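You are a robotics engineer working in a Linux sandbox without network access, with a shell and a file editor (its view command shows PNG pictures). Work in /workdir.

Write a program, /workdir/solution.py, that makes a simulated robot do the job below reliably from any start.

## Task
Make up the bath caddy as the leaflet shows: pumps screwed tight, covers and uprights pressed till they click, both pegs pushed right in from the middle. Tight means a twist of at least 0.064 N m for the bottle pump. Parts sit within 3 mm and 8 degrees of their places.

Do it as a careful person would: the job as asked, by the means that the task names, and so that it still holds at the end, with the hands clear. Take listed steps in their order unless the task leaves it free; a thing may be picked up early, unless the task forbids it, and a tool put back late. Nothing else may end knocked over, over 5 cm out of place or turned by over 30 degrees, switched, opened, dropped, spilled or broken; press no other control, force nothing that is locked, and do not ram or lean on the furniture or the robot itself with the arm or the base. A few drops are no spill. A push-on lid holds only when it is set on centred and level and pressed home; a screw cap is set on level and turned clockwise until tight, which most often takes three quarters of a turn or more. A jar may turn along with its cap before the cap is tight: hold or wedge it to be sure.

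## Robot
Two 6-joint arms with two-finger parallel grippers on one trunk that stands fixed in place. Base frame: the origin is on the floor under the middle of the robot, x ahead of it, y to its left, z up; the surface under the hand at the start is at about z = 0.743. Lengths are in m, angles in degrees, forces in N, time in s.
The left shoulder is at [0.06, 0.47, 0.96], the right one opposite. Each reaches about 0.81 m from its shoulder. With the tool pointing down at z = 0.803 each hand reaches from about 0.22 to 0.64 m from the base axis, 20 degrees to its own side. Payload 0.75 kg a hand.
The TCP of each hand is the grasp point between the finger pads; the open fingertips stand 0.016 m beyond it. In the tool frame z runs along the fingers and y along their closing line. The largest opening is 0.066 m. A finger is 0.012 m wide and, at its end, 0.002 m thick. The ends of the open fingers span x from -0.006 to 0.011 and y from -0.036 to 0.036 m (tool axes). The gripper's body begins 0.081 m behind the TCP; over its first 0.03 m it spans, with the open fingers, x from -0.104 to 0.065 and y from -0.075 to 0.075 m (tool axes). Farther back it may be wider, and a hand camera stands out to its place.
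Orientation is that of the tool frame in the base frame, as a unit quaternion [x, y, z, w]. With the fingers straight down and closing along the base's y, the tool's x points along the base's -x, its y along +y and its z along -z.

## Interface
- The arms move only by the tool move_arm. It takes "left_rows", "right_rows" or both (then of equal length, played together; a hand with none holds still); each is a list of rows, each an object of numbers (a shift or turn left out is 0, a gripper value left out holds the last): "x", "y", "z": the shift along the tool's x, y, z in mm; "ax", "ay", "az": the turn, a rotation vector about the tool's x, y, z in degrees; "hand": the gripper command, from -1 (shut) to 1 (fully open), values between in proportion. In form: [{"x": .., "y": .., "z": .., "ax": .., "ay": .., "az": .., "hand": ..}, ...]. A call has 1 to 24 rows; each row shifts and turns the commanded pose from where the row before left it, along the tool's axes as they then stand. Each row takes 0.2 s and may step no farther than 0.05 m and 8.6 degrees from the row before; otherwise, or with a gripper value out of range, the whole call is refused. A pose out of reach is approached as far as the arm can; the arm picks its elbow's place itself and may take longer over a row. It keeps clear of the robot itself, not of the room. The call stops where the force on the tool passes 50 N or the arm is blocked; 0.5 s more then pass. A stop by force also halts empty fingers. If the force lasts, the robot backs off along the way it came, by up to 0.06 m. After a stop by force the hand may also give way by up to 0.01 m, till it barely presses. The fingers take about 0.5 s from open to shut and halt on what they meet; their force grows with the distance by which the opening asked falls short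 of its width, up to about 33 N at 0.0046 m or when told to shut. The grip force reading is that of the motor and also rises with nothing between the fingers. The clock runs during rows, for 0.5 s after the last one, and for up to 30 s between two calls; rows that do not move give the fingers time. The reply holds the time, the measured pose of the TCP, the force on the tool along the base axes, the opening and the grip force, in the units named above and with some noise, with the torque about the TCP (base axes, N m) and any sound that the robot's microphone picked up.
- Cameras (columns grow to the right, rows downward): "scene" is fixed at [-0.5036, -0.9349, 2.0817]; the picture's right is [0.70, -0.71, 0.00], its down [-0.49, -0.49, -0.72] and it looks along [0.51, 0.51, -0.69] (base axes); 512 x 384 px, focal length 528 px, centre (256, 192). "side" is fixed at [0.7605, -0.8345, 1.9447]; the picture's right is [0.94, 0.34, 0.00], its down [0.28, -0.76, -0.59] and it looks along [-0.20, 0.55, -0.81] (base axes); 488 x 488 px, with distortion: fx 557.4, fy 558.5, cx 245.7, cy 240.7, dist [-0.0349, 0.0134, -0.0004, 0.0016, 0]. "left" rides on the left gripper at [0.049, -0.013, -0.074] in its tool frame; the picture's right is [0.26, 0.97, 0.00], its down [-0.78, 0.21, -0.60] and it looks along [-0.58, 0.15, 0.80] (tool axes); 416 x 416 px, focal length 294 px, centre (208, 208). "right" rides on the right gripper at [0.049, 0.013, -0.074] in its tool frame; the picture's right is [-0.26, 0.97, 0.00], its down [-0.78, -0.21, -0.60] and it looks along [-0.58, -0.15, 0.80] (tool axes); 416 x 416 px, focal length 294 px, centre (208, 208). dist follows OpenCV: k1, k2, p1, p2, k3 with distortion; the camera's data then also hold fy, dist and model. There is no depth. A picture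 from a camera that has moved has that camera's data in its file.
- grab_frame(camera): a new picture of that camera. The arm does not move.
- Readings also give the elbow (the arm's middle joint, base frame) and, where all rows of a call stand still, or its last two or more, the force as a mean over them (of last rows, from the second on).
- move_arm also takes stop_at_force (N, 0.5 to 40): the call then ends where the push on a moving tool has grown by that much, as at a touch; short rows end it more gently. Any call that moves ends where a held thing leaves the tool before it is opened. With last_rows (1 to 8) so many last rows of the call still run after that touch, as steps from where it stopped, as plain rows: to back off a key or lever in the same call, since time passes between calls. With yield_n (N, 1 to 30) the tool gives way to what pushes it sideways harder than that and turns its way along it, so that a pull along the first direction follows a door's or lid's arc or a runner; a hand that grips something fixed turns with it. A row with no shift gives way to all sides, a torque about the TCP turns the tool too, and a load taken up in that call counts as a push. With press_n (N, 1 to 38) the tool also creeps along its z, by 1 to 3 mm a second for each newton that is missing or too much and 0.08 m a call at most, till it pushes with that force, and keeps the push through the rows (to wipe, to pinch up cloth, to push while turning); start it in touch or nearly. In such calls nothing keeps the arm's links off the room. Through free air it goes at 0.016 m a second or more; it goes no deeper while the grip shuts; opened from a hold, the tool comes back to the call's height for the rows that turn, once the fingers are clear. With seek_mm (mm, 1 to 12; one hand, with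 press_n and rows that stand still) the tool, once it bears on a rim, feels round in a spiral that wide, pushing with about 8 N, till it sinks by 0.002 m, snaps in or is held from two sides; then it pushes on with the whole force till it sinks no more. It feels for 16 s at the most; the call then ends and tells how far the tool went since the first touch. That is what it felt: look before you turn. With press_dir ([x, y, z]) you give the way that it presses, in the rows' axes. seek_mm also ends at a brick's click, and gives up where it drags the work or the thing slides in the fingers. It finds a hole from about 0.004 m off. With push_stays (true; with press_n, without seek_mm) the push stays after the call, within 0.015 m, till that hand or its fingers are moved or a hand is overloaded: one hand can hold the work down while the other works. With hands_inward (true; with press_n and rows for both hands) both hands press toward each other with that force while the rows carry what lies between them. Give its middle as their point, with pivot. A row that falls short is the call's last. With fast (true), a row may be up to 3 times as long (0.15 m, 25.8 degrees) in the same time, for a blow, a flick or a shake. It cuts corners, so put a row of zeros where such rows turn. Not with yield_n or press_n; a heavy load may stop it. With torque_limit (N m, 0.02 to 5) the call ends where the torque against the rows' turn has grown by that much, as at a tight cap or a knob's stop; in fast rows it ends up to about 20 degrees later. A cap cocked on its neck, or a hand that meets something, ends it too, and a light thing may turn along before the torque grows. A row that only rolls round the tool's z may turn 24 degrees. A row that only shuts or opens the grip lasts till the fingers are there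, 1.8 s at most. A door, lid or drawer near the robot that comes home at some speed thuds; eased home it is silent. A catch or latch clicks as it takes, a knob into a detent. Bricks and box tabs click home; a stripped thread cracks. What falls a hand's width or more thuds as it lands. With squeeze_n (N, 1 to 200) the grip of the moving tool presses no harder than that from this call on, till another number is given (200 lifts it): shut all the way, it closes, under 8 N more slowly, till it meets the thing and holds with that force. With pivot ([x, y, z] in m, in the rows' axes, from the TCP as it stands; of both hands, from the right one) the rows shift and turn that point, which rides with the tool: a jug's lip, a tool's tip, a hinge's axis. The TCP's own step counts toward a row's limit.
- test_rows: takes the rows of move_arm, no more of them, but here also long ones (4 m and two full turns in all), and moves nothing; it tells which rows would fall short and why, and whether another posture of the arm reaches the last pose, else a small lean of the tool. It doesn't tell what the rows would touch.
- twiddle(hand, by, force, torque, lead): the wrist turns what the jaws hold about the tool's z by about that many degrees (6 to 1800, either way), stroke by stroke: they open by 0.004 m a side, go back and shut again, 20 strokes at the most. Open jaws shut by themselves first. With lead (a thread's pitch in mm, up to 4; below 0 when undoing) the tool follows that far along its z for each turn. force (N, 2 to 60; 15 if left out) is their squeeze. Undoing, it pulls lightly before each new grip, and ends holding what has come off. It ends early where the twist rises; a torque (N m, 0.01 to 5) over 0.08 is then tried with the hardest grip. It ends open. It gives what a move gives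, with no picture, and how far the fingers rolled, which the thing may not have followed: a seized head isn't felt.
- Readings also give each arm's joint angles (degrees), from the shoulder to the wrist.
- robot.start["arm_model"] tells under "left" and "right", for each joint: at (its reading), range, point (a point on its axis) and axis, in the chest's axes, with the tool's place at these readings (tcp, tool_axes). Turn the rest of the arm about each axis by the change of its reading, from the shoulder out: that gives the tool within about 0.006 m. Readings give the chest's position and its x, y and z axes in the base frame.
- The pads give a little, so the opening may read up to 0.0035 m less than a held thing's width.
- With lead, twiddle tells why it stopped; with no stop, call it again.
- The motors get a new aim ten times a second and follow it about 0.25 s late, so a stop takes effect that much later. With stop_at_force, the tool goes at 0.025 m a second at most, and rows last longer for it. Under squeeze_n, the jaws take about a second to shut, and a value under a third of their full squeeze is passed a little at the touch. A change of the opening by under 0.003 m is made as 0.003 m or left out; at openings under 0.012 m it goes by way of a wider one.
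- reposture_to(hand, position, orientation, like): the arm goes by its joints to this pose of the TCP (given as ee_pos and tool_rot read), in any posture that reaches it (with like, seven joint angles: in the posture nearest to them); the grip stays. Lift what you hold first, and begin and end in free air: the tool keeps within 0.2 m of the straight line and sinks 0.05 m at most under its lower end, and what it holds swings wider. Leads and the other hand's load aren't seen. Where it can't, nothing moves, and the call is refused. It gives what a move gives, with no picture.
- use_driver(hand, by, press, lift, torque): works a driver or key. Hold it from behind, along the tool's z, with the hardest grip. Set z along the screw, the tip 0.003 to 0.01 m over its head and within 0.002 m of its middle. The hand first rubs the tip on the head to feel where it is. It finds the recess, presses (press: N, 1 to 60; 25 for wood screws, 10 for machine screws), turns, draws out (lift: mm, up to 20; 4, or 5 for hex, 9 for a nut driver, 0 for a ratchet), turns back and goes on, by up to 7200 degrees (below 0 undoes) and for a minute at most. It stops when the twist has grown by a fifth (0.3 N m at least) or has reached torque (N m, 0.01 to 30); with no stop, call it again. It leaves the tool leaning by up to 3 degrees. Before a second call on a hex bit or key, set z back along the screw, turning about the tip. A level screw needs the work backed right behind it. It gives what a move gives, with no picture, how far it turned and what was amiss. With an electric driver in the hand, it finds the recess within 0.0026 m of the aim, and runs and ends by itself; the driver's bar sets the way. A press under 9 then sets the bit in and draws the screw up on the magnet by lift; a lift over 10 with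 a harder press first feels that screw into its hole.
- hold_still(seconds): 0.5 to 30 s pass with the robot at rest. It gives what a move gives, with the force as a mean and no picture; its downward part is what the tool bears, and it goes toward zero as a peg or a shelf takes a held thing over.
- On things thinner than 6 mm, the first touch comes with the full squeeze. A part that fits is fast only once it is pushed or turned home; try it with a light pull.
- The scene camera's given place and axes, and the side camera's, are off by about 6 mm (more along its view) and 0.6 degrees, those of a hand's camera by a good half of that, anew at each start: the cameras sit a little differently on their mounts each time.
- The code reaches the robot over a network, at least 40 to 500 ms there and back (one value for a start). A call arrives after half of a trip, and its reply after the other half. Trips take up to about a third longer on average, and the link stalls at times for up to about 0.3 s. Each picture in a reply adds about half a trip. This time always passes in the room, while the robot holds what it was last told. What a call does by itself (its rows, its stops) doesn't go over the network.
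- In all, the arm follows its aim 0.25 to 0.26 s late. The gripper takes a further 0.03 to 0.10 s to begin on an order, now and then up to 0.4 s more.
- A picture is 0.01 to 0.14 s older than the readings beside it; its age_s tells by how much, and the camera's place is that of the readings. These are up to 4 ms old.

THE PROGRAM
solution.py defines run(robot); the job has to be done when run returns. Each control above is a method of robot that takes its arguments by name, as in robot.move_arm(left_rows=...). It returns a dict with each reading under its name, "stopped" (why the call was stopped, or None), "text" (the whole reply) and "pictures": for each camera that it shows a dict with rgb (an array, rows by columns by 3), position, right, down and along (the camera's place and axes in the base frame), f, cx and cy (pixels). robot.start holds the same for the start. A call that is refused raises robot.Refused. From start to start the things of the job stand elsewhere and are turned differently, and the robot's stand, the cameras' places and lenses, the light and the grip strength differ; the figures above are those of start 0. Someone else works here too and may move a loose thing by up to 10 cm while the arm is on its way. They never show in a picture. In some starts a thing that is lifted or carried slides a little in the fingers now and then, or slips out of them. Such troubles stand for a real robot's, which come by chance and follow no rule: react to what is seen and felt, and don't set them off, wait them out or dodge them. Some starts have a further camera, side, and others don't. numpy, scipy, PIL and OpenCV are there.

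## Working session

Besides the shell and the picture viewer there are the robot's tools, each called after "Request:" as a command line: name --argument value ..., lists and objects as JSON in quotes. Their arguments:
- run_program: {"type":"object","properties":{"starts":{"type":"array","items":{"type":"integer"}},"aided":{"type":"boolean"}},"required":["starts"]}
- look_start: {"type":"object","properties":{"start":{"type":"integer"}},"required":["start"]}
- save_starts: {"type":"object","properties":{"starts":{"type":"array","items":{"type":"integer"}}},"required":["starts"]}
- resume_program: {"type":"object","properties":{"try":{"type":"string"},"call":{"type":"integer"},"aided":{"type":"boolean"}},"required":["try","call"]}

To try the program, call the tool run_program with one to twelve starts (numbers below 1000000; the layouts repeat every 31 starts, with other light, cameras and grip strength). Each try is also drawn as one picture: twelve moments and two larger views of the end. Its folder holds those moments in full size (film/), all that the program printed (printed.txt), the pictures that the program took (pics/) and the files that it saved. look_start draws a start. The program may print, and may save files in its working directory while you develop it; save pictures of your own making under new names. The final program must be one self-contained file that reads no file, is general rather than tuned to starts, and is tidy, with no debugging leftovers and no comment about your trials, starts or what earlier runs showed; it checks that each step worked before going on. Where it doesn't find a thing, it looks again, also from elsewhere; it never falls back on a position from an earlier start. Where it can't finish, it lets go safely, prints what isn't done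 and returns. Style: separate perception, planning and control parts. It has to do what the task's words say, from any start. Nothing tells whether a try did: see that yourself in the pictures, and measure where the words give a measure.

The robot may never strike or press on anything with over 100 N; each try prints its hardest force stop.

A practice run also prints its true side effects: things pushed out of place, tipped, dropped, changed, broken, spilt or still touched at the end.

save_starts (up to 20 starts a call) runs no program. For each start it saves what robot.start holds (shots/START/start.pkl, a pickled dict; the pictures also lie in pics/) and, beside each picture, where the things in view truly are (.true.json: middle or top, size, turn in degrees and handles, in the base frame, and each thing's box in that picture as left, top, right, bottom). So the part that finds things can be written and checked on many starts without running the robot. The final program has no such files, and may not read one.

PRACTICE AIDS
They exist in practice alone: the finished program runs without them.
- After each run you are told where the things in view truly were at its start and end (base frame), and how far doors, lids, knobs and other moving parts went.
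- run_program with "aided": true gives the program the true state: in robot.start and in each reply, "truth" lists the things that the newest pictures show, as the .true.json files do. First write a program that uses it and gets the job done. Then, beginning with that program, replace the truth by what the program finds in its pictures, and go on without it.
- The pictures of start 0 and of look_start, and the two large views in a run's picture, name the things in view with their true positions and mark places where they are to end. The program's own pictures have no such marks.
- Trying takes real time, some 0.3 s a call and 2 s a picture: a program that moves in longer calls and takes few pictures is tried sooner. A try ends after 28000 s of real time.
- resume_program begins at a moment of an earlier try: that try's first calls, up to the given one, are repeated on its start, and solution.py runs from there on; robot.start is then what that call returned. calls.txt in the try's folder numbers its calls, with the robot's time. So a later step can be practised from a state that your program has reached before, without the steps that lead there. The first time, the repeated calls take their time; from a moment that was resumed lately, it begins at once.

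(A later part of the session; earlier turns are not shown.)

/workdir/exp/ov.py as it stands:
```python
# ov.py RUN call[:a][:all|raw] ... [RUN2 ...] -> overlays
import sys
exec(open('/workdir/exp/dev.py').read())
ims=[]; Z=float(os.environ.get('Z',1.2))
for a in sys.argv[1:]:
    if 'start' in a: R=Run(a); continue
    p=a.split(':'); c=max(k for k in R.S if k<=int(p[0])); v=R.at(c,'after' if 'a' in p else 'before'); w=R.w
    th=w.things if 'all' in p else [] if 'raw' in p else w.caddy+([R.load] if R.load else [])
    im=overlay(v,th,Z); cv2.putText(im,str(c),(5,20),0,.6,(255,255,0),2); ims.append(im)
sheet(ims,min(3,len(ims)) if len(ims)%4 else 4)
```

```bash
cd /workdir && cat src/60_arm.py src/70_hands.py
```

```text
# ======================================================================================================
# Control: one arm
# ======================================================================================================

FRICTION = np.array([0.3, 0.6, 0.45, 0.22, 0.15, 0.3])      # degrees by which a moving joint trails its aim
STIFFNESS = np.radians([43, 265, 227, 78, 37, 10.4])        # N m for each degree that it is held back
ROW_AXES = ("x", "y", "z", "ax", "ay", "az")
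REST = {"x": 0.0}


def grip_row(opening):
    return {"hand": float(np.clip(2 * opening / FULL_OPENING - 1, -1, 1))}


def eased(hand, aims, pace):
    """Poses, one for each row, that lead through the postures at up to pace mm a row, easing in and out."""
    aims, marks = measure_path(hand, aims, pace, min(7.8, pace / 2))
    for count in itertools.count(1):
        speeds = np.minimum(np.arange(count, 0, -1) ** 1.5 / 7, np.minimum(np.arange(count) + 0.5, 1))
        if speeds.sum() >= marks[-1]:
            return forward(hand, respace(aims, marks, np.cumsum(speeds) * marks[-1] / speeds.sum()))


class Arm:
    """Moves one tool to where it truly should be, allowing for the joints' give and friction."""

    def __init__(self, robot, hand, calibration):
        self.robot, self.hand, self.calibration = robot, hand, calibration
        self.bias, self.friction = np.zeros(6), FRICTION
        self.load = self.load_pose = None       # the thing in the fingers, and its pose in the tool's frame
        self.grasp = None                       # the tool's pose on that thing as it was planned
        self.clicks = 0
        self.note(robot.start)
        self.anchor()

    @property
    def tool(self):
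        return self.calibration.tool(self.motors)

    @property
    def posture(self):
        return self.motors + joint_step(self.hand, self.motors, forward(self.hand, self.motors), self.tool)

    @property
    def shut(self):
        return self.opening < MM

    @property
    def torque(self):
        return abs(np.dot(self.reply[f"{self.hand}_wrist_torque"], self.tool[:3, 2]))

    def note(self, reply):
        self.reply = reply
        self.motors, self.opening = read_joints(self.hand, reply), reply[f"{self.hand}_opening"]
        heard = reply["text"].partition("heard:")[2]
        self.clicks += "click" in heard or "snap" in heard
        if self.load:
            self.load.pose = self.tool @ self.load_pose

    def outline(self):
        """Points all over the gripper and its load, in the tool's frame."""
        points = gripper_points(self.opening)
        return np.vstack([points, carry(self.load_pose, self.load.shape.skin)]) if self.load else points

    def aim_for(self, motors, way=0.0):
        """The command that brings the motors to these angles when they come the given way."""
        return motors - droop(self.hand, motors) + self.bias + self.friction * np.clip(way / 0.05, -1, 1)

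    def anchor(self, aim=None):
        """Command a posture outright, by default the present one: rows let the command drift, and stops lose it."""
        self.aim, self.adrift = self.aim_for(self.motors) if aim is None else aim, 0
        pose = self.commanded = forward(self.hand, self.aim)
        try:
            self.note(self.robot.reposture_to(hand=self.hand, position=pose[:3, 3].tolist(),
                                              orientation=Rotation.from_matrix(pose[:3, :3]).as_quat().tolist(),
                                              like=list(self.reply[f"{self.hand}_joint angles"])))
        except self.robot.Refused as refusal:
            print(f"The {self.hand} arm keeps its command: {refusal}")

    def rows_through(self, poses, axes=ROW_AXES):
        """Rows that take the command through the poses, rounded as the robot rounds them."""
        rows = []
        for pose in poses:
            step = unscrew(inverse(self.commanded) @ pose)
            step = np.r_[(step[:3] / MM).round(1), np.degrees(step[3:]).round(2)] * np.isin(ROW_AXES, axes)
            self.commanded = self.commanded @ screw(np.r_[step[:3] * MM, np.radians(step[3:])])
            rows.append(dict(zip(ROW_AXES, step.tolist())))
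        return rows

    def play(self, rows, **options):
        """Play rows; returns why they were stopped, or None if they all ran."""
        for first in range(0, len(rows), 24):
            self.note(self.robot.move_arm(**{f"{self.hand}_rows": rows[first:first + 24]}, **options))
            self.adrift += 1
            if self.reply["stopped"] or "out of reach" in self.reply["text"]:
                reason = self.reply["stopped"] or "out of reach"
                self.anchor()
                return reason
        return None

    def send(self, rows, **options):
        reason = self.play(rows, **options)
        if self.load and self.shut:
            raise Trouble(f"the {self.load.kind.name} has slipped out of the fingers")
        if reason:
            raise Trouble(f"the {self.hand} arm was stopped ({reason})")

    def command(self, aims, pace, rest=1, opening=None):
        rows = self.rows_through(eased(self.hand, np.vstack([self.aim, *aims]), pace))
        if opening:
            rows[len(rows) // 2].update(grip_row(opening))
        self.aim = aims[-1]
        self.send(rows + [REST] * rest)

    def follow(self, postures, pace=40.0, free=True, opening=None):
        """Pass through the postures; in free air, learn from where the joints come to rest."""
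        path = [self.motors] + [self.calibration.motors_for(q) for q in postures]
        aims = [self.aim_for(motors, motors - before) for before, motors in zip(path, path[1:])]
        self.command(aims, pace, opening=opening)
        if free:
            if self.adrift > 5:
                self.anchor(self.aim)
            way = path[-1] - path[-2]
            self.learn(path[-1], np.sign(way) * (np.abs(way) > 0.05))

    def learn(self, motors, way):
        """Correct the joints' bias and friction by how far the driven ones have missed."""
        miss = np.abs(way) * np.clip(motors - self.motors, -0.4, 0.4)
        self.bias = np.clip(self.bias + 0.15 * miss, -1.2, 1.2)
        self.friction = np.clip(self.friction + 0.1 * miss * way, 0.3 * FRICTION, 2 * FRICTION)

    def line(self, start, goal):
        """Postures on the straight way between two poses."""
        gap = pose_gap(start, goal)
        count = 1 + int(max(np.linalg.norm(gap[:3]) / 0.008, np.linalg.norm(gap[3:]) / 0.05))
        postures = posture(self.hand, blend(start, goal, np.r_[0.15, 1:count + 1] / count))
        if joint_margin(postures[-1]) < -5 or np.abs(postures[-1] - self.motors).max() > 150:
            raise Trouble(f"the {self.hand} arm does not reach")
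        return postures[joint_margin(postures) > -99]

    def glide(self, *goals, pace=15.0, free=True):
        """Go straight from pose to pose."""
        self.follow(np.vstack([self.line(*leg) for leg in zip((self.tool, *goals), goals)]), pace, free)

    def settle(self, goal, points, tolerance, tries=3):
        """Nudge the joints until points that ride with the tool are, seen from above, where the goal has them."""
        motors = self.calibration.motors_for(self.line(goal, goal)[-1])
        for _ in range(tries):
            miss = (carry(self.tool, points) - carry(goal, points)) * [1, 1, 0.4]
            if np.linalg.norm(miss, axis=-1).max() < tolerance:
                break
            way = motors - self.motors
            way = np.sign(way) * (np.abs(way) > [0.03, 0.06, 0.05, 0.06, 0.06, 0.1])
            self.command([self.aim_for(motors, way)], 5.0)
            self.learn(motors, way)

    def bear_down(self, pose, force):
        """Push straight down with a force on what the fingertips touch at that pose, by aiming beyond it."""
        motors = self.calibration.motors_for(self.line(pose, pose)[-1])
        push = -force * UP
        torque = np.degrees(jacobian(self.hand, motors)).T @ np.r_[push, np.cross(pose[:3, 2] * FINGERTIP, push)]
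        self.command([self.aim_for(motors, torque) + torque / STIFFNESS], 5.0, rest=2)

    def relax(self):
        self.command([self.aim_for(self.motors)], 10.0, rest=0)

    def roll(self, angle, pace, lead=0.0, **options):
        """Roll the tool clockwise about its z, advancing lead mm a turn; returns why that was stopped, or None."""
        angles = np.linspace(0, angle, int(abs(angle) / pace) + 2)[1:]
        poses = self.commanded @ turn("z", angles) @ shift(z=lead * MM * angles / 360)
        rolled = self.aim + [0, 0, 0, 0, 0, angle]
        self.aim = rolled + joint_step(self.hand, rolled, forward(self.hand, rolled), poses[-1])
        return self.play(self.rows_through(poses, ("z", "az")), **options)

    def jaws(self, opening, squeeze=200):
        """Open the fingers that wide, or with 0 shut them on a thing with the given squeeze."""
        self.send([grip_row(opening)] + [REST] * (1 if opening else 3), squeeze_n=squeeze)

    def look(self):
        picture = self.robot.grab_frame(camera=self.hand)["pictures"][self.hand]
        return View(picture, self.hand, self.motors, self.opening).locate(self.calibration)
# ======================================================================================================
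# Control: both arms among the things
# ======================================================================================================

PARKED = {hand: posture(hand, shift(0.29, 0.49 * SIDE[hand], 1.07) @ TOOL_DOWN) for hand in HANDS}
UNEXPLORED = solid("unexplored", block((230, 1000), 1600, (0, 935)))
LEAFLET_ZONE = solid("leaflet zone", np.vstack([block((590, 1200), 800, (0, 740)), block((830, 1200), 800, (0, 1340))]))


class Workplace:
    """The two arms and the world: moving about and looking."""

    def __init__(self, robot, world):
        self.world = world
        self.arms = {hand: Arm(robot, hand, world.calibration[hand]) for hand in HANDS}
        self.working = None

    def obstacles(self, arm):
        world = self.world
        unknown = [UNEXPLORED] * bool(world.mat is None or world.doubts) + [LEAFLET_ZONE] * (not world.named("leaflet"))
        other = self.arms[OTHER[arm.hand]]
        return world.others(arm.load) + unknown + [TRUNK, room_for_arm(other.hand, other.posture)]

    def travel(self, arm, goal, opening=None):
        if not opening and np.abs(arm.posture - goal).max() < 3:
            return
        points = gripper_points(max(opening, arm.opening)) if opening else arm.outline()
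        route = plan_route(self.world, arm.hand, arm.posture, goal, points, self.obstacles(arm))
        if route is None:
            raise Trouble(f"the {arm.hand} arm has no clear way")
        arm.follow(route[1:], opening=opening)

    def back_out(self, arm):
        """Lift the tool straight up until it is clear of everything."""
        tools = shift(z=np.arange(0, 0.13, 0.01)) @ arm.tool
        postures = posture(arm.hand, tools)
        count = max(1, int(np.cumprod(joint_margin(postures) > -5).sum()))
        gaps = distance_to(self.world.others(arm.load), carry(tools[:count], arm.outline()), 0.012).min(1)
        if gaps.argmax():
            arm.glide(tools[gaps.argmax()], free=False)

    def park(self, arm):
        self.travel(arm, PARKED[arm.hand])

    def take_turn(self, hand):
        """The arm of that hand, with the other one out of its way."""
        self.park(self.arms[OTHER[hand]])
        if self.working != hand:
            self.working = hand
            self.arms[hand].anchor()
        return self.arms[hand]

    def look(self, arm):
        view = arm.look()
        return view.label(self.world.mat_colours[arm.hand]) if self.world.mat_colours else view

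    def tour(self, arm, postures):
        """Views from those of the postures that the arm can get to, and get away from again."""
        views, points = [], gripper_points(FULL_OPENING)
        for q in postures:
            if all(plan_route(self.world, arm.hand, q, end, points, self.obstacles(arm)) is not None
                   for end in (arm.posture, PARKED[arm.hand])):
                self.travel(arm, q, FULL_OPENING)
                views.append(self.look(arm))
        if not views:
            raise Trouble("there is no place to look from")
        return views

    def look_round(self, arm, targets, count, distances, variety=0.0):
        """Views from above of some points on the table."""
        world = self.world
        postures = lookouts(world, arm.hand, targets, distances, 25, self.obstacles(arm))
        return self.tour(arm, plan_views(world, arm.hand, postures, targets, world.fixtures, count, arm.posture, variety))

    def look_at(self, arm, thing, place, count):
        """Views from several sides of a thing, and of the caddy round its place."""
        world = self.world
        own, near = (np.vstack([carry(part.pose, part.shape.points) for part in parts]) for parts in ([thing], world.caddy))
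        near = near[np.argsort(Thing(thing.kind, world.seat(place)).distance(near))[:300]]
        targets = np.vstack([world.rng.choice(own, 40), world.rng.choice(near, 20)])
        postures = lookouts(world, arm.hand, targets, (0.15, 0.32), 10, self.obstacles(arm))[:250]
        return self.tour(arm, plan_views(world, arm.hand, postures, targets, world.things, count, arm.posture, 0.0))

    def look_over_half(self, hand, count):
        ground = self.world.ground(0.04) + 0.03 * UP
        return self.look_round(self.take_turn(hand), ground[ground[:, 1] * SIDE[hand] > 0], count, (0.24, 0.42), 0.1)

    def survey(self):
        """Look over the table, calibrate both arms on the base, and find the kit."""
        world = self.world
        views, close_ups, sightings = [], [], []
        for hand in HANDS:
            views += self.look_over_half(hand, 13)
            sightings += [sight_base(view, world.table) for view in views[len(sightings):]]
            support, base = max(sightings, key=lambda sighting: sighting[0])
            targets = carry(base.pose if support > 0.5 else shift(0.48, 0, world.table), rim(0, 0, 0.2, 0.12, 0.028))
            close_ups += self.look_round(self.arms[hand], targets, 11, (0.26, 0.4), 1.0)
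        self.views = views, close_ups #DEV
        if not calibrate_on_base(world, close_ups):
            raise Trouble("the base is not to be seen")
        world.take_stock(views + close_ups)

    def clear_doubts(self):
        """Look closely wherever the scene may have changed."""
        world = self.world
        while world.doubts:
            spot, ground = world.doubts[0], world.ground(0.03) + 0.03 * UP
            near = ground[np.argsort(np.linalg.norm(ground - spot, axis=1))[:55]]
            world.update(self.look_round(self.take_turn(nearer_hand(spot)), near, 7, (0.22, 0.36)), near)
            world.doubts = [other for other in world.doubts if np.linalg.norm(other - spot) > 0.05]

    def search(self):
        """Look over the whole table again."""
        dev("TROUBLE", "search") #DEV
        views = [view for hand in HANDS for view in self.look_over_half(hand, 14)]
        self.world.update(views, self.world.ground(0.03))
```

```bash
cd /workdir && sed -n 715,727p runs/037_start37/calls.txt | cut -c1-330; ls runs/037_start37 | head -40; ls runs/037_start37/pics | wc -l; grep -a -A3 "^72[34] " runs/037_start37/log.txt | cut -c1-400 | head; export OMP_NUM_THREADS=1; python exp/ov.py 037_start37 715:raw 715 727:raw 759:raw
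```

```text
715 1475.0 s grab_frame
716 1476.9 s move_arm
717 1479.1 s move_arm
718 1481.0 s move_arm
719 1482.5 s move_arm
720 1484.1 s move_arm
721 1485.4 s move_arm
722 1487.7 s move_arm
723 1490.4 s move_arm
724 1491.3 s reposture_to
725 1493.8 s move_arm
726 1499.0 s move_arm
727 1499.3 s grab_frame
calls.txt
cp1074.pkl
cp113.pkl
cp1237.pkl
cp1289.pkl
cp170.pkl
cp199.pkl
cp222.pkl
cp244.pkl
cp272.pkl
cp295.pkl
cp331.pkl
cp357.pkl
cp433.pkl
cp511.pkl
cp608.pkl
cp700.pkl
ctl.pkl
film
film.png
log.txt
pics
printed.txt
shots.pkl
solution.py
world.pkl
620
723 1490s    >> stopped in row 7 (left hand): the held thing left the tool
724 1491s TROUBLE the left arm was stopped (stopped in row 7 (left hand): the held thing left the tool; the commanded pose is now the measured one)
726 1499s    >> heard: thud
727 1499s load 0.51 [-8.2 0.6 1.3 -0 2.8 0.9] op 23.5
728 1502s put [1.6 1.8 0.8 0.7 -0.1 -0.5]
```

View /workdir/tmp/m.png

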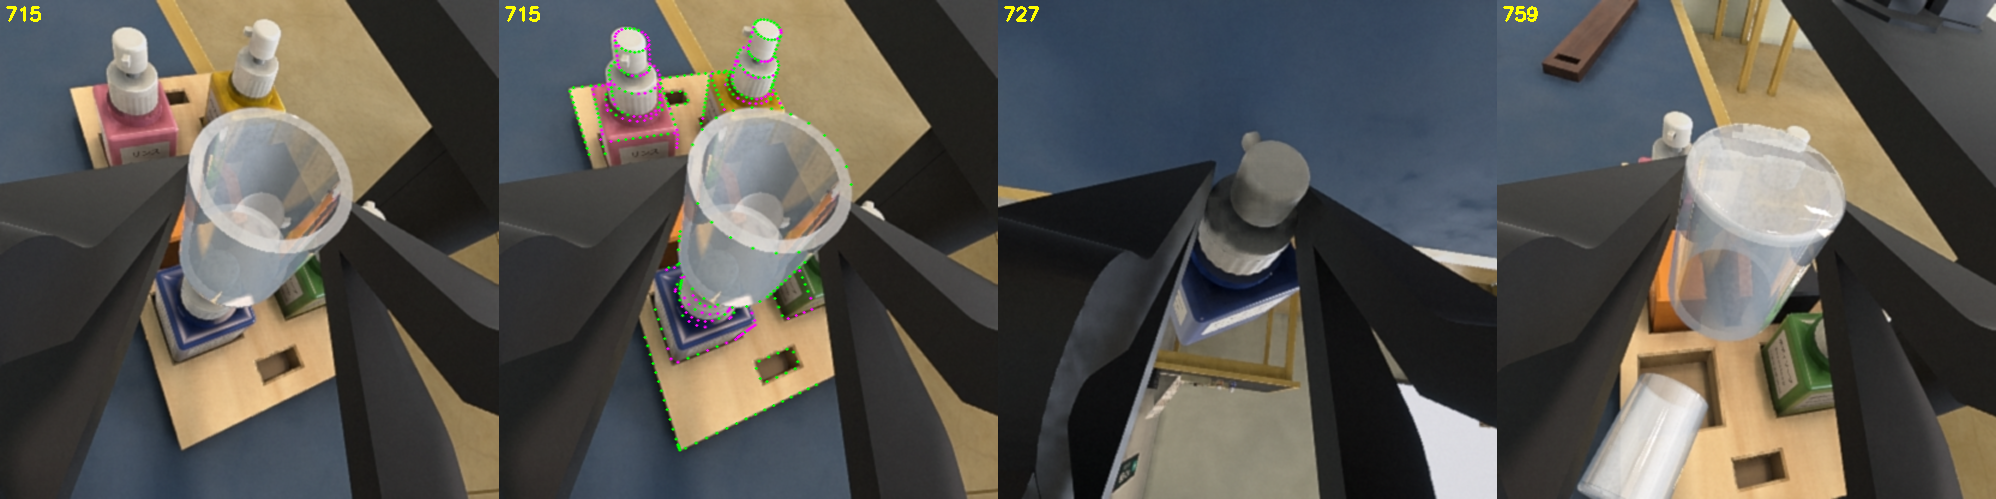

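```bash
cd /workdir && cat src/44_detect.py src/48_world.py
```

```text
# ======================================================================================================
# Perception: finding things
# ======================================================================================================

WORK_AREA = np.array([[0.18, -0.72], [0.92, 0.72]])
CELL = 2.5 * MM
LEVELS = np.array([5, 12, 21, 33, 46, 58, 74, 92])


class ColourGrid:
    """For cells on levels over the table, how many views show each colour there."""

    def __init__(self, views, table, known, area=WORK_AREA):
        self.views, self.table, self.corner = views, table, area[0]
        self.screens = [carry(thing.pose, corners) for thing in known for corners in thing.shape.solids]
        self.size = tuple(int(n) for n in (area[1] - area[0]) / CELL)
        self._counts = {}

    def counts(self, height):
        if height not in self._counts:
            counts = np.zeros((len(LABELS), self.size[0] * self.size[1]), np.uint8)
            for view in self.views:
                flat = flatten(view, view.labels, self.corner, self.size, CELL, self.table + height, cv2.INTER_NEAREST)
                self._blank_hidden(flat, view.eye, self.table + height)
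                cells = np.flatnonzero(flat)
                counts[flat.flat[cells], cells] += 1
            self._counts[height] = counts.reshape(len(LABELS), *self.size[::-1])
        return self._counts[height]

    def _blank_hidden(self, flat, eye, z):
        for corners in self.screens:
            if corners[:, 2].max() > z:
                stretch = (eye[2] - z) / np.maximum(eye[2] - np.maximum(corners[:, 2:], z), 0.04)
                shadow = (eye[:2] + (corners[:, :2] - eye[:2]) * stretch - self.corner) / CELL
                cv2.fillConvexPoly(flat, cv2.convexHull(shadow.round().astype(np.int32)), 0)

    def share(self, colours, height):
        counts = self.counts(height)
        matching = counts[[LABELS.index(colour) for colour in colours]].sum(0, dtype=np.float32)
        return matching / (counts.sum(0, dtype=np.float32) + 0.7)

    def filled(self, colours, height):
        """How likely each cell lies inside something of these colours: no view sees the mat through it."""
        return self.share(colours, height) * np.clip(1 - 2.5 * self.share(["mat"], height), 0, 1)


def find_mat(grid):
    """The mat, as a tall block that has everything on the table inside it."""
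    mask = cv2.morphologyEx(np.uint8(grid.share(["mat"], 0.0) > 0.6), cv2.MORPH_OPEN, np.ones((7, 7)))
    patches, _ = ndimage.label(cv2.dilate(mask, np.ones((9, 9))))
    patches *= mask
    sizes = np.bincount(patches.ravel())
    cells = np.argwhere((sizes[patches] > sizes[1:].max() / 4) & (patches > 0))[:, ::-1]
    centre, size, yaw = cv2.minAreaRect(np.float32(cells * CELL + grid.corner))
    return solid("mat", block(*np.array(size) / MM, 2000), pose=shift(*centre, grid.table) @ turn("z", yaw))


def find_leaflet(grid):
    """The leaflet on its stand: its white foot meets the mat along a line, and no mat shows behind that."""
    mat = grid.share(["mat"], 9 * MM)
    paper = grid.share(["white", "wood"], 9 * MM) - mat
    paper[:, :int((0.55 - grid.corner[0]) / CELL)] = 0
    cells = (np.stack(np.meshgrid(np.arange(101), np.arange(221), 0), -1)[:, :, 0] - [50, 110, 0]) * CELL
    best, leaflet = 0.35, []
    for yaw, width in itertools.product(range(-18, 19), np.arange(0.39, 0.46, 0.015)):
        back, along, _ = np.moveaxis(carry(turn("z", -yaw), cells), -1, 0)
        behind = (back > 0) & (back < 0.11) & (np.abs(along) < width / 2)
        foot = np.where(behind, 1, -1) * (np.abs(back) < 0.02) * (np.abs(along) < 0.26)
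        scores = sum(cv2.matchTemplate(layer, np.float32(pattern / np.abs(pattern).sum()), cv2.TM_CCORR)
                     for layer, pattern in ((paper, foot), (-mat, behind)))
        _, score, _, corner = cv2.minMaxLoc(scores)
        if score > best:
            best, pose = score, shift(*(np.add(corner, (50, 110)) * CELL + grid.corner), grid.table) @ turn("z", yaw)
            board = np.vstack([block((-3, 200), width / MM + 15, (0, 1)), block((165, 200), width / MM + 15, (329, 330))])
            leaflet = [(board, pose)]
    find_leaflet.best = best #DEV
    return [solid("leaflet", board, pose=pose) for board, pose in leaflet]


def resting_pose(kind, rest, scale):
    """The pose of a thing that rests with its middle over the origin."""
    corners = carry(rest.attitude, kind.shape.corners)
    return shift(*-corners.mean(0)[:2], rest.lift * MM * scale - corners[:, 2].min()) @ rest.attitude


@functools.cache
def stencil(kind, rest, scale):
    """Points inside and just around a resting thing on a few levels, with weights that sum to zero."""
    to_thing = inverse(resting_pose(kind, rest, scale))
    rng = np.random.default_rng(0)
    corners = carry(inverse(to_thing), kind.shape.corners)
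    spots = rng.uniform(corners.min(0)[:2] - 0.012, corners.max(0)[:2] + 0.012, (4000, 2))
    heights = [h * MM * scale for h in LEVELS if h > rest.hidden and h * MM * scale < corners[:, 2].max()]
    gaps = np.array([kind.shape.distance(carry(to_thing, np.c_[spots, np.full(len(spots), h)])) for h in heights])
    beside = np.minimum.accumulate(gaps[::-1])[::-1]
    used = np.unique(np.linspace(0, len(heights) - 1, 3).round().astype(int))
    rows = []
    for sign, zone in ((1, gaps[used] < 0), (-1, (beside[used] > 0.002) & (beside[used] < 0.01))):
        level, spot = rng.permutation(np.argwhere(zone))[:90].T
        rows.append(np.c_[spots[spot], level, np.full(len(spot), sign / len(spot))])
    return [heights[i] for i in used], np.vstack(rows)


def propose(world, grid, kind, rest, floor, taken, count):
    """The likeliest places of a thing that rests in a given way, by its colours in the grid."""
    heights, points = stencil(kind, rest, world.scale)
    filled = np.array([grid.filled(kind.colours, floor + height) for height in heights])
    for layer, height in zip(filled, heights):
        j, i = np.nonzero(layer > 0.1)
        cells = np.c_[np.c_[i, j] * CELL + grid.corner, np.full(len(i), grid.table + floor + height)]
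        layer[j, i] *= (distance_to(taken, cells, 0.002) > 0.001) & (world.mat.distance(cells) < 0) & (reach_to(cells) < 0.83)
    stride = 2 if kind.shape.radius > 0.08 else 1
    seeds = np.argwhere(cv2.blur(filled.max(0), (5, 5))[::stride, ::stride] > 0.25) * stride
    if not len(seeds):
        return []
    pad = int(np.linalg.norm(points[:, :2], axis=1).max() / CELL) + 2
    filled = np.pad(filled, ((0, 0), (pad, pad), (pad, pad)))
    strides = np.array(filled.strides) // filled.itemsize
    yaws = np.linspace(0, rest.period, max(1, round(rest.period * pad / 200)), endpoint=False)
    scores = np.zeros((len(yaws), len(seeds)), np.float32)
    for row, yaw in zip(scores, yaws):
        spots = (points[:, :2] @ turn("z", yaw)[:2, :2].T / CELL).round()
        offsets = np.c_[points[:, 2], spots[:, ::-1] + pad].astype(int) @ strides
        row[:] = filled.ravel()[(seeds @ strides[1:])[:, None] + offsets] @ points[:, 3].astype(np.float32)
    proposals = []
    while len(proposals) < count and scores.max() > 0.12:
        y, s = np.unravel_index(scores.argmax(), scores.shape)
        place = shift(*seeds[s, ::-1] * CELL + grid.corner, grid.table + floor) @ turn("z", yaws[y])
        proposals.append((scores[y, s], Thing(kind, place @ resting_pose(kind, rest, world.scale), rest)))
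        alike = np.abs(wrap(yaws - yaws[y], rest.period or 360)) < 20
        apart = np.linalg.norm(seeds - seeds[s], axis=1) * CELL
        scores[np.ix_(alike, apart < max(0.012, 0.15 * pad * CELL))] = 0
        scores[:, apart < 0.06] *= 0.88
    return proposals


def racked(world, kind):
    """The things of a kind that the racks' slots could hold, whichever way round the racks are."""
    return [Thing(kind, rack.pose @ shift(x * MM * world.scale) @ resting_pose(kind, rest, world.scale), rest)
            for rack in world.fixtures
            for x in {x * s for name, x in SLOTS.get(rack.kind.name, ()) for s in (-1, 1) if name == kind.name}
            for rest in kind.rests if rest.hidden]


def distance_to(things, points, limit):
    """Each point's distance from the nearest of the things, or the limit if that is less."""
    flat = points.reshape(-1, 3)
    gaps, columns = np.full(len(flat), float(limit)), np.ascontiguousarray(flat.T)
    least, most = columns.min(1, initial=np.inf), columns.max(1, initial=-np.inf)
    for thing in things:
        corners = thing.corners
        low, high = corners.min(0) - limit, corners.max(0) + limit
        if np.all((low < most) & (high > least)):
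            near = np.flatnonzero(columns[2] < high[2])
            for axis in (1, 0):
                values = columns[axis, near]
                near = near[(values > low[axis]) & (values < high[axis])]
            for chunk in np.split(near, np.arange(5000, len(near), 5000)) if len(near) else ():
                gaps[chunk] = np.minimum(gaps[chunk], thing.distance(flat[chunk]))
    return gaps.reshape(points.shape[:-1])


def colour_support(thing, views, others):
    """The shares of a thing's pictured body that show its own colours, and that show the mat."""
    core = carry(thing.pose, thing.shape.core)
    labels = np.concatenate([sample(view.labels, view.project(core), cv2.INTER_NEAREST)
                             * unhidden(core, view.eye, others) for view in views])
    shares = np.bincount(labels, minlength=len(LABELS)) / max(np.count_nonzero(labels), 1)
    return sum(shares[LABELS.index(colour)] for colour in thing.kind.colours), shares[LABELS.index("mat")]


def confirm(thing, views, others):
    """Fit a thing to the views, and score from 0 to 1 how well they bear it out."""
    views = best_views(thing, views, 7)
    thing.score = 0.0
    if not views:
        return 0.0
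    spread = leeway() if thing.rest.firm else leeway(10, 1, 4)
    before, edges = 0.25, fit_things([thing], views, others, spread, (7, 4, 2))
    while edges > before + 0.03:
        before, edges = edges, fit_things([thing], views, others, spread, (4, 3, 2))
    if edges > 0.4:
        edges = fit_lengthwise(thing, views, others, spread)
    own, mat = colour_support(thing, views, others)
    thing.score = edges * min(1.0, 0.3 + own / 0.6) * max(0.0, 1 - mat)
    return thing.score


def streakiness(cover, views, others):
    """How uneven the shades are across a cover's bottom end: its open end shows the streaks inside."""
    radius, outward = cover.shape.corners[:, 0].max(), -cover.pose[:3, 2]
    disc = carry(cover.pose, np.vstack([circle(0.52 * radius * ring, 0, 6 * ring) for ring in (1, 2, 3)]))
    spreads, weights = [0.108], [1.0]
    for view in views:
        sight = view.eye - cover.pose[:3, 3]
        if unit(sight) @ outward > 0.25 and view.room_at(disc).min() > 1 and unhidden(disc, view.eye, others).all():
            spreads.append(log_colour(sample(view.image, view.project(disc)))[:, 2].std())
            weights.append((sight @ outward / (sight @ sight)) ** 2)
    return np.average(spreads, weights=weights)


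def end_for_end(thing):
    """The pose of a thing turned over within its own outline."""
    return thing.pose @ about(thing.shape.middle, turn("x", 180))


def better_way_round(thing, views, others):
    """The thing, or the same turned end for end if the views bear that out better."""
    if thing.kind.name == "cover" and thing.rest.period:
        turned = Thing(thing.kind, end_for_end(thing), thing.rest, thing.score)
        return max(thing, turned, key=lambda cover: streakiness(cover, views, others))
    turned = Thing(thing.kind, about(thing.middle, turn("z", 180)) @ thing.pose, thing.rest)
    return turned if thing.rest.period == 360 and confirm(turned, views, others) > thing.score else thing


def overlaps(thing, others):
    return np.mean(distance_to(others, carry(thing.pose, thing.shape.core), 0.0) < -MM) > 0.3


def detect(world, grid, kind, count, others, floors, hints):
    """Up to count things of a kind in the grid's views, apart from the others; the hints are tried first."""
    proposals = [proposal for floor in floors for rest in kind.rests
                 for proposal in propose(world, grid, kind, rest, floor, others, 20 + 5 * count)]
    proposals = hints + racked(world, kind) + [thing for _, thing in sorted(proposals, key=lambda pair: -pair[0])]
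    rivals = [other for other in others if other is not world.base and kind.name not in dict(SLOTS.get(other.kind.name, ()))]
    tried, found = [], []
    while proposals and len(tried) < 25 + 15 * count and sum(thing.score > 0.6 for thing in found) < count:
        for thing in proposals[:4 + 5 * count]:
            confirm(thing, grid.views, others)
            tried.append(thing)
        del proposals[:4 + 5 * count]
        found = []
        for thing in sorted(tried, key=lambda thing: -thing.score):
            if thing.score > 0.3 and len(found) < count and not overlaps(thing, rivals + found):
                found.append(thing)
    world.runner_up = max([t.score for t in tried if not overlaps(t, found)], default=0) #DEV
    return [better_way_round(thing, grid.views, others) for thing in found]
# ======================================================================================================
# Perception: what is known of the scene
# ======================================================================================================

class World:
    """The table, the things on it, the kit's size and the arms' errors."""

    def __init__(self, start):
        self.calibration = {
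            hand: Calibration(hand, inverse(read_tool(hand, start)) @ read_camera(start["pictures"][hand]))
            for hand in HANDS}
        self.table, self.scale = 0.743, 1.0
        self.base = self.mat = None
        self.things, self.mat_colours = [], {}
        self.doubts = []                # spots round which the scene may have changed
        self.failures = Counter()       # by kind, hand and grasp; by kind alone, how often it was dragged
        self.rng = np.random.default_rng(0)

    @property
    def fixtures(self):
        return [thing for thing in self.things if not thing.kind.pinches]

    @property
    def caddy(self):
        return [self.base] + [thing for thing in self.things if thing.place]

    @property
    def loose(self):
        return self.others(*self.fixtures, *self.caddy)

    def named(self, name):
        return [thing for thing in self.things if thing.kind.name == name]

    def others(self, *things):
        return [thing for thing in self.things if thing not in things]

    def lacking(self, kind):
        return COUNT.get(kind.name, 1) - len(self.named(kind.name))

    def spares(self, place):
        return [thing for thing in self.loose if thing.kind.name == place.part]

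    def occupant(self, place):
        return next((thing for thing in self.things if thing.place is place), None)

    def hosts(self, place):
        """The parts of the caddy, other than the base, that a place lies on."""
        return [thing for thing in self.caddy[1:] if thing.kind.name.endswith(place.host)
                and (place.part == "handle" or np.allclose(thing.place.position[:2], place.position[:2], atol=10))]

    def seat(self, place):
        """The pose of a part that is home in its place, given how its hosts truly stand."""
        pose, hosts = self.base.pose @ place.seat(self.scale), self.hosts(place)
        if not hosts:
            return pose
        near_top = 0.92 * hosts[0].shape.corners[:, 2].max() * UP
        drawn = np.array([carry(self.base.pose @ host.place.seat(self.scale), near_top) for host in hosts])
        true = np.array([carry(host.pose, near_top) for host in hosts])
        spin = turn("z", heading(true[-1] - true[0]) - heading(drawn[-1] - drawn[0]))
        return shift(*(true - drawn).mean(0)[:2]) @ pose @ spin

    def parts_before(self, thing):
        """The parts, in their seats, that the leaflet puts in before a thing."""
        places = itertools.takewhile(lambda place: place.part != thing.kind.name, itertools.chain(*LEAFLET))
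        return [Thing(KINDS[place.part], self.seat(place)) for place in places]

    def landing(self, place):
        return self.seat(place) @ shift(-place.short * MM * self.scale, 0, place.proud * MM * self.scale)

    def nearest_seat(self, place, pose, slack):
        """Of the poses that are short of a place's seat by up to the slack, the one nearest to a given pose."""
        seat = self.seat(place)
        return seat @ shift(*np.clip((inverse(seat) @ pose)[:3, 3], np.minimum(slack, 0), np.maximum(slack, 0)))

    def rescale(self, rise, factor):
        self.table += rise
        self.scale *= factor
        for kind in KINDS.values():
            kind.shape.resize(factor)
        for thing in self.things:
            thing.pose = shift(z=rise) @ thing.pose

    def ground(self, pitch):
        """Points all over the table, as far as it is known."""
        points = np.array([(x, y, self.table) for x in np.arange(0.24, 0.86, pitch) for y in np.arange(-0.66, 0.67, pitch)])
        return points[self.mat.distance(points) < 0] if self.mat else points

    @contextlib.contextmanager
    def supposing(self, added=(), gone=()):
        """For a while, have some things added to the scene and others gone."""
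        things, self.things = self.things, [*self.others(*gone), *added]
        try:
            yield
        finally:
            self.things = things

    def lose(self, thing):
        self.doubts.append(thing.middle)
        if thing is not self.base:
            self.things.remove(thing)

    def take_stock(self, views):
        """Calibrate the arms on the views of the whole table, and find everything in them."""
        refine_calibration(self, views)
        for hand in HANDS:
            self.mat_colours[hand] = mat_colour([view for view in views if view.hand == hand], self.table)
        for view in views:
            view.label(self.mat_colours[view.hand])
        grid = ColourGrid(views, self.table, self.things)
        self.mat = find_mat(grid)
        self.things += find_leaflet(grid)
        self.find_lacking(views)
        refine_calibration(self, views)
        for thing in self.others(*self.named("leaflet")):
            if confirm(thing, views, self.others(thing)) < 0.48:
                self.doubts.append(thing.middle)

    def find_lacking(self, views, area=WORK_AREA, floors=(0.0,), doubted=()):
        """Look in the views for whatever belongs to the kit and has no known place."""
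        grid = ColourGrid(views, self.table, self.things, area)
        for kind in filter(self.lacking, KINDS.values()):
            hints = [thing for thing in doubted if thing.kind is kind]
            self.things += detect(self, grid, kind, self.lacking(kind), self.things, floors, hints)
            if kind.name in ("handle", "upright"):
                grid = ColourGrid(views, self.table, self.things, area)

    def update(self, views, covered):
        """Bring up to date the part of the table whose points the views cover."""
        def within(thing, margin):
            return np.linalg.norm((covered - thing.middle)[:, :2], axis=1).min() < margin

        if within(self.base, 0.08) and not self.refit_caddy(best_views(self.base, views, 5)):
            self.find_caddy(views)
        doubted = [thing for thing in self.loose if within(thing, 0.03) and confirm(thing, views, self.others(thing)) < 0.55]
        self.things = self.others(*doubted)
        area = np.array([covered.min(0) - 0.15, covered.max(0) + 0.15])[:, :2]
        self.find_lacking(views, area, (0.0, self.base.shape.corners[:, 2].max()), doubted)

    def refit_caddy(self, views):
        """Fit the base and all that sits in it, as one body, to the views; returns whether they bear that out."""
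        caddy, pose = self.caddy, self.base.pose
        level = shift(*pose[:2, 3], self.table) @ turn("z", heading(pose[:, 0]))
        move_together(caddy, level @ inverse(pose))
        self.base.score = track(caddy, views, self.others(*caddy), leeway(3, 1, 0.2, 1.5), leeway(8, spin=3), 0.58)
        if self.base.score < 0.44:
            move_together(caddy, level @ inverse(self.base.pose))
        return self.base.score >= 0.44

    def align(self, view):
        """Move a view's camera by the little that makes it agree with the caddy."""
        caddy, before = self.caddy, self.base.pose
        fit_things(caddy, [view], self.others(*caddy), leeway(0.7, 0.7, 0.1, 0.2), (3, 2))
        back = before @ inverse(self.base.pose)
        move_together(caddy, back)
        view.place(back @ view.camera)

    def shows(self, views, place):
        """Whether the views take in enough of the caddy round a place."""
        spot = self.seat(place)[:2, 3]
        found = find_edges(views, self.caddy, self.things, 2)
        self.shown = sum(np.sum(np.linalg.norm(edges.linearised()[0][:, :2] - spot, axis=1) < 0.07) for edges in found) #DEV
        return sum(np.sum(np.linalg.norm(edges.linearised()[0][:, :2] - spot, axis=1) < 0.07) for edges in found) > 60

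    def refit_seated(self, thing, views):
        """Fit a seated part, with what is fastened on top of it, within the play that its seat leaves."""
        stack = [thing] + [part for part in self.caddy[1:] if part.place.host == "bottle" and thing in self.hosts(part.place)]
        play = leeway(0.3, tilt=1, spin=1) if thing.kind.name == "upright" else leeway(1, spin=2)
        fit_things(stack, views, self.others(*stack), play, (7, 4, 2), thing.pose)

    def find_caddy(self, views):
        """Look for the caddy anew by its outline on the mat."""
        base, caddy, others = self.base, self.caddy, self.others(*self.caddy)
        kind = replace(base.kind, colours=tuple({colour for thing in caddy for colour in thing.kind.colours}))
        proposals = propose(self, ColourGrid(views, self.table, others), kind, kind.rests[0], 0.0, others, 10)
        start, trials = base.pose, [(0.4, base.pose)]
        for _, proposal in proposals:
            pose = max(proposal.pose @ turn("z", [0, 180]), key=lambda pose: pose[:, 0] @ start[:, 0])
            move_together(caddy, pose @ inverse(base.pose))
            support = fit_things(caddy, best_views(base, views, 5), others, leeway(), (12, 9, 7, 5, 3, 2))
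            trials.append((support, base.pose))
        move_together(caddy, max(trials, key=lambda trial: trial[0])[1] @ inverse(base.pose))

    def note_changes(self, view):
        """Put in doubt the places of loose things where a view shows the bare mat."""
        for thing in self.loose:
            if np.mean(view.room_at(carry(thing.pose, thing.shape.core)) > 1) > 0.7:
                others = self.others(thing)
                if (colour_support(thing, [view], others)[1] > 0.6
                        and edge_support(find_edges([view], [thing], others, 3)) < 0.2):
                    self.doubts.append(thing.middle)
```

```bash
cd /workdir && sed -n 1,125p src/40_views.py; cat exp/dev.py
```

```text
# ======================================================================================================
# Perception: pictures, and fitting models to their edges
# ======================================================================================================

# Tints against the mat: log red over green, log blue over green, and log brightness.
TINTS = {
    "mat": [(0, 0, 0), (0, 0, -0.5), (-0.05, 0.02, -1.0)],
    "white": [(0.17, -0.12, 0.7), (0.13, -0.08, 0.3)],
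    "black": [(0.14, -0.08, -0.35), (0.14, -0.08, -0.9), (0.13, -0.03, -0.55)],
    "wood": [(0.3, -0.4, 0.7), (0.36, -0.62, 0.4), (0.36, -0.55, 0.0)],
    "brown": [(0.39, -0.25, -0.1), (0.35, -0.3, -0.7)],
    "orange": [(0.6, -0.85, 0.2), (0.58, -0.5, 0.2), (0.65, -1.15, 0.0)],
    "red": [(0.85, -0.25, -0.1), (0.95, -0.5, -0.3)],
    "yellow": [(0.35, -1.15, 0.1), (0.4, -1.8, -0.2)],
    "green": [(-0.25, -0.65, -0.3)],
    "pink": [(0.66, 0.06, 0.2)],
    "blue": [(-0.08, 0.42, -0.45), (-0.4, 0.42, -0.7), (-0.2, 0.2, -0.2)],
}
LABELS = ["unseen", *TINTS]
TINT_WEIGHT = np.float32([1.0, 0.8, 0.25])


def log_colour(rgb):
    return np.log(rgb.astype(np.float32) + 12) @ np.float32([[1, -1, 0], [0, -1, 1], [1 / 3] * 3]).T


def sample(image, pixels, method=cv2.INTER_LINEAR):
    """The image's values at an array of (column, row) places."""
    flat = pixels.reshape(len(pixels), -1, 2).astype(np.float32)
    return cv2.remap(image, flat, None, method).reshape(pixels.shape[:-1] + image.shape[2:])


class View:
    """One picture of a hand's camera, with the camera's place."""

    def __init__(self, picture, hand, motors, opening):
        self.image = cv2.GaussianBlur(np.asarray(picture["rgb"], np.uint8), (0, 0), 0.6)
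        self.focal, self.centre = picture["f"], np.array([picture["cx"], picture["cy"]]) - 0.5
        self.hand, self.motors, self.opening = hand, motors, opening
        self.labels = None

    def locate(self, calibration):
        """Place the camera by its arm's calibration, and note how far each pixel is from the fingers."""
        free = np.zeros(self.image.shape[:2], np.uint8)
        free[1:-1, 1:-1] = 1
        self.place(calibration.mount)
        for corners in finger_solids(self.opening):
            cv2.fillConvexPoly(free, cv2.convexHull(self.project(corners * MM).round().astype(np.int32)), 0)
        self.room = np.clip(cv2.distanceTransform(free, cv2.DIST_L2, 3) - 3, 0, 255).astype(np.uint8)
        return self.place(calibration.tool(self.motors) @ calibration.mount)

    def place(self, camera):
        self.camera, self.to_camera, self.eye = camera, inverse(camera), camera[:3, 3]
        return self

    def project(self, points):
        local = carry(self.to_camera, points)
        return local[..., :2] / np.maximum(local[..., 2:], 0.004) * self.focal + self.centre

    def room_at(self, points):
        return sample(self.room, self.project(points), cv2.INTER_NEAREST)

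    def label(self, mat):
        """Name each pixel's colour, given the mat's colour in this camera."""
        tint = log_colour(self.image) - np.float32(mat)
        on_mat = (np.abs(tint[..., :2]).max(-1) < 0.04) & (self.room > 0)
        if on_mat.mean() > 0.05:
            tint[..., 2] -= np.clip(np.percentile(tint[on_mat, 2], 60), -0.35, 0.35)
        centres = np.float32([tint for tints in TINTS.values() for tint in tints]) * TINT_WEIGHT
        owners = np.uint8([LABELS.index(name) for name, tints in TINTS.items() for _ in tints])
        nearness = (tint * TINT_WEIGHT).reshape(-1, 3) @ centres.T - 0.5 * np.sum(centres ** 2, 1)
        self.labels = owners[nearness.argmax(1)].reshape(self.room.shape) * (self.room > 0)
        return self


def mat_colour(views, table):
    """The colour of the bluish mat in one camera's pictures of the table."""
    ground = np.array([(x, y, table) for x in np.arange(0.35, 0.75, 0.02) for y in np.arange(-0.5, 0.5, 0.02)])
    colours = np.vstack([log_colour(sample(view.image, view.project(ground)))[view.room_at(ground) > 0]
                         for view in views])
    blueness = colours[:, 1] - colours[:, 0]
    return np.median(colours[np.abs(blueness - np.percentile(blueness, 70)) < 0.08], 0)


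def unhidden(points, eye, things):
    """Which of the points can be seen from the eye past the things."""
    seen = np.ones(len(points), bool)
    if not len(points):
        return seen
    points = points + unit(eye - points) * 3.5 * MM
    middle = points.mean(0)
    spread = np.linalg.norm(points - middle, axis=1).max()
    for thing in things:
        offset, sight = thing.middle - middle, unit(eye - middle)
        if np.linalg.norm(offset - sight * max(offset @ sight, 0)) < spread + thing.shape.radius:
            to_thing = inverse(thing.pose)
            seen[seen] = ~thing.shape.hides(carry(to_thing, points[seen]), carry(to_thing, eye))
    return seen


class Edges:
    """The edges that a view shows within some pixels of where a thing's model puts them."""

    def __init__(self, view, thing, others, reach):
        self.view, self.thing = view, thing
        index, outline = thing.shape.edges_facing(carry(inverse(thing.pose), view.eye))
        points = carry(thing.pose, thing.shape.points[index])
        seen = view.room_at(points) > min(reach, 3)
        seen[seen] = unhidden(points[seen], view.eye, [thing] + [other for other in others if other is not thing])
        self.index, self.outline = index[seen], outline[seen]
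        self.count = len(self.index)
        if self.count:
            self._search(points[seen], reach)

    def _search(self, points, reach):
        pixels = self.view.project(points)
        tangents = self.thing.shape.tangents[self.index] @ self.thing.pose[:3, :3].T
        along = unit(self.view.project(points + tangents * MM) - pixels)
        self.across = along[:, ::-1] * [1, -1]
        steps = np.arange(-reach - 1, reach + 1.01, 0.5)
        line = pixels[:, None] + self.across[:, None] * steps[:, None]
        before, on, after = (sample(self.view.image, line + along[:, None] * k).astype(np.float32) for k in (-1, 0, 1))
        profile = (before + on + after) / 3
        slope = np.linalg.norm(profile[:, 2:] - profile[:, :-2], axis=2)
        skew = np.linalg.norm(after - before, axis=2)[:, 2:-2] / 2
import sys,pickle,glob,time,os
for f in sorted(glob.glob('/workdir/src/*.py')): exec(compile(open(f).read(),f,'exec'))
np.set_printoptions(precision=2,suppress=True,linewidth=220)
def World0(mounts):
    w=World(pickle.load(open('/workdir/shots/0/start.pkl','rb'))); w.calibration={h:Calibration(h,mounts[h]) for h in HANDS}; return w
def load(run):
    D=pickle.load(open(f'/workdir/runs/{run}/log.pkl','rb')); w=World0({e['hand']:e['mount'] for e in D['log']}); views=[]
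    for e in D['log']:
        h=e['hand']; v=View(dict(rgb=e['rgb'],f=294.,cx=208,cy=208),h,e['motors'][h],e['opening'][h]).locate(w.calibration[h]); v.tag=e['tag']; views.append(v)
    return D['truth'],w,[v for v in views if v.tag not in('grip','own')]
def ortho(views,z,x0=.2,x1=.92,y0=-.7,y1=.7,res=.0015):
    nx,ny=int((x1-x0)/res),int((y1-y0)/res); S=[];W=[]
    for v in views:
        m=flatten(v,v.room,(x0,y0),(nx,ny),res,z,cv2.INTER_NEAREST)>0
        S.append(np.where(m[...,None],flatten(v,v.image,(x0,y0),(nx,ny),res,z),255)); W.append(m)
    S=np.sort(np.array(S),0); c=np.sum(W,0); out=np.take_along_axis(S,np.broadcast_to((c//2)[None,...,None],(1,ny,nx,3)),0)[0]
    return out.transpose(1,0,2)[::-1,::-1].copy(),lambda X:np.c_[ny-1-(X[:,1]-y0)/res,nx-1-(X[:,0]-x0)/res]
def draw(im,pr,things):
    for t in things:
        for c in t.shape.solids: cv2.polylines(im,[cv2.convexHull((pr(carry(t.pose,c))*16).astype('i4'))],True,(255,0,255),1,cv2.LINE_AA,4)
        if t.kind.name in('upright','cover'): cv2.circle(im,tuple(pr(carry(t.pose,[[0,0,t.shape.corners[:,2].max()]]))[0].astype(int).tolist()),3,(0,255,0),-1)
def sheet(ims,c,f='/workdir/tmp/m.png'):
    ims=list(ims); ims+=[ims[0]*0]*(-len(ims)%c); cv2.imwrite(f,np.vstack([np.hstack(ims[i:i+c]) for i in range(0,len(ims),c)])[...,::-1])
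def virt(v,p,half,size,up=UP):
    e=v.eye; z=unit(p-e); x=unit(np.cross(z,up)); Rv=np.array([x,np.cross(z,x),z]); f=size/2/half*np.linalg.norm(p-e)
    Kv=np.array([[f,0,size/2],[0,f,size/2],[0,0,1]]); K=np.array([[294,0,207.5],[0,294,207.5],[0,0,1]])
    im=cv2.warpPerspective(v.image,K@v.to_camera[:3,:3]@Rv.T@np.linalg.inv(Kv),(size,size),flags=cv2.INTER_CUBIC|cv2.WARP_INVERSE_MAP)
    def pr(X): Y=(X-e)@Rv.T@Kv.T; return Y[...,:2]/Y[...,2:]
    return im,pr
def compare(w,truth):
    pairs=[(t,min((a for a in w.things if all(p in t['name'] for p in a.kind.name.split()) and ('cover' in t['name'])==(a.kind.name=='cover')),key=lambda a:np.linalg.norm(a.middle-t['centre']),default=None)) for t in truth]
    ok=[(np.array(t['centre']),a.middle) for t,a in pairs if a and np.linalg.norm(a.middle-t['centre'])<.02]; A,B=map(np.array,zip(*ok))
    R=Rotation.align_vectors(A-A.mean(0),B-B.mean(0))[0]; s=''; E=[]
    for t,a in pairs:
        e=np.linalg.norm(R.apply(a.middle-B.mean(0))+A.mean(0)-t['centre'])*1000 if a else 999; E.append(e)
        dt=abs(angle_between(a.pose[:3,2],UP)-t['tilt']) if a else 0
        if e>2.5 or dt>4: s+=f" !{t['name']} {e:.0f}mm {dt:.0f}deg"
    return f'off {(B-A).mean(0)*1000} med {np.median(E):.1f}'+s
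PAL=np.uint8([(90,0,90),(0,110,110),(255,255,255),(0,0,0),(220,190,130),(110,60,20),(255,130,0),(255,0,0),(255,255,0),(0,200,0),(255,130,200),(0,0,255)])
exec(open('/workdir/exp/state.py').read())
MD=np.r_[[1000]*3,[57.3]*3]
class Run:
    def __init__(s,run):
        s.d=f'/workdir/runs/{run}'; s.w=world_from(s.d+'/world.pkl'); s.S={e['call']:e for e in pickle.load(open(s.d+'/shots.pkl','rb'))}
        fs=sorted((f for f in glob.glob(s.d+'/pics/*.png')),key=lambda f:int(os.path.basename(f).split('_')[0])); s.F=dict(zip(list(s.S)[::-1],fs[::-1]))
    def view(s,c):
        e=s.S[c]; v=View(dict(rgb=cv2.imread(s.F[c])[...,::-1],f=e.get('f',294.),cx=208,cy=208),e['hand'],e['motors'],e['opening']).locate(s.w.calibration[e['hand']]); return v.label(s.w.mat_colours[v.hand])
    def at(s,c,when='before'):
        e=s.S[c]; w=s.w; w.things=things_from(e.get(when,e['before'])); w.base=w.named('base')[0]; s.load=None if e['load'] is None else w.things[e['load']]; return s.view(c)
def overlay(v,things,z=2):
    im=cv2.resize(v.image,None,fx=z,fy=z,interpolation=cv2.INTER_CUBIC)
    for e in find_edges([v],things,things,2):
        for p,h in zip(v.project(carry(e.thing.pose,e.thing.shape.points[e.index])),e.hits()): cv2.circle(im,tuple((((p+.5)*z-.5)*16).astype(int).tolist()),14,(0,255,0) if h>.5 else (255,0,255),-1,cv2.LINE_AA,4)
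    return im
def survey_of(run):
    d=f'/workdir/runs/{run}'
    if os.path.exists(d+'/shots.pkl'):
        R=Run(run); return R.w,[R.view(c) for g in R.w.extra['views'] for c in g]
    _,_,views=load(run); w=world_from(d+'/world.pkl')
    return w,[v.locate(w.calibration[v.hand]).label(w.mat_colours[v.hand]) for v in views]
SURVEYS=[os.path.basename(d) for p in ('011','028','032','036','037') for d in sorted(glob.glob(f'/workdir/runs/{p}_start*'),key=lambda s:int(s.split('start')[1]))]
```

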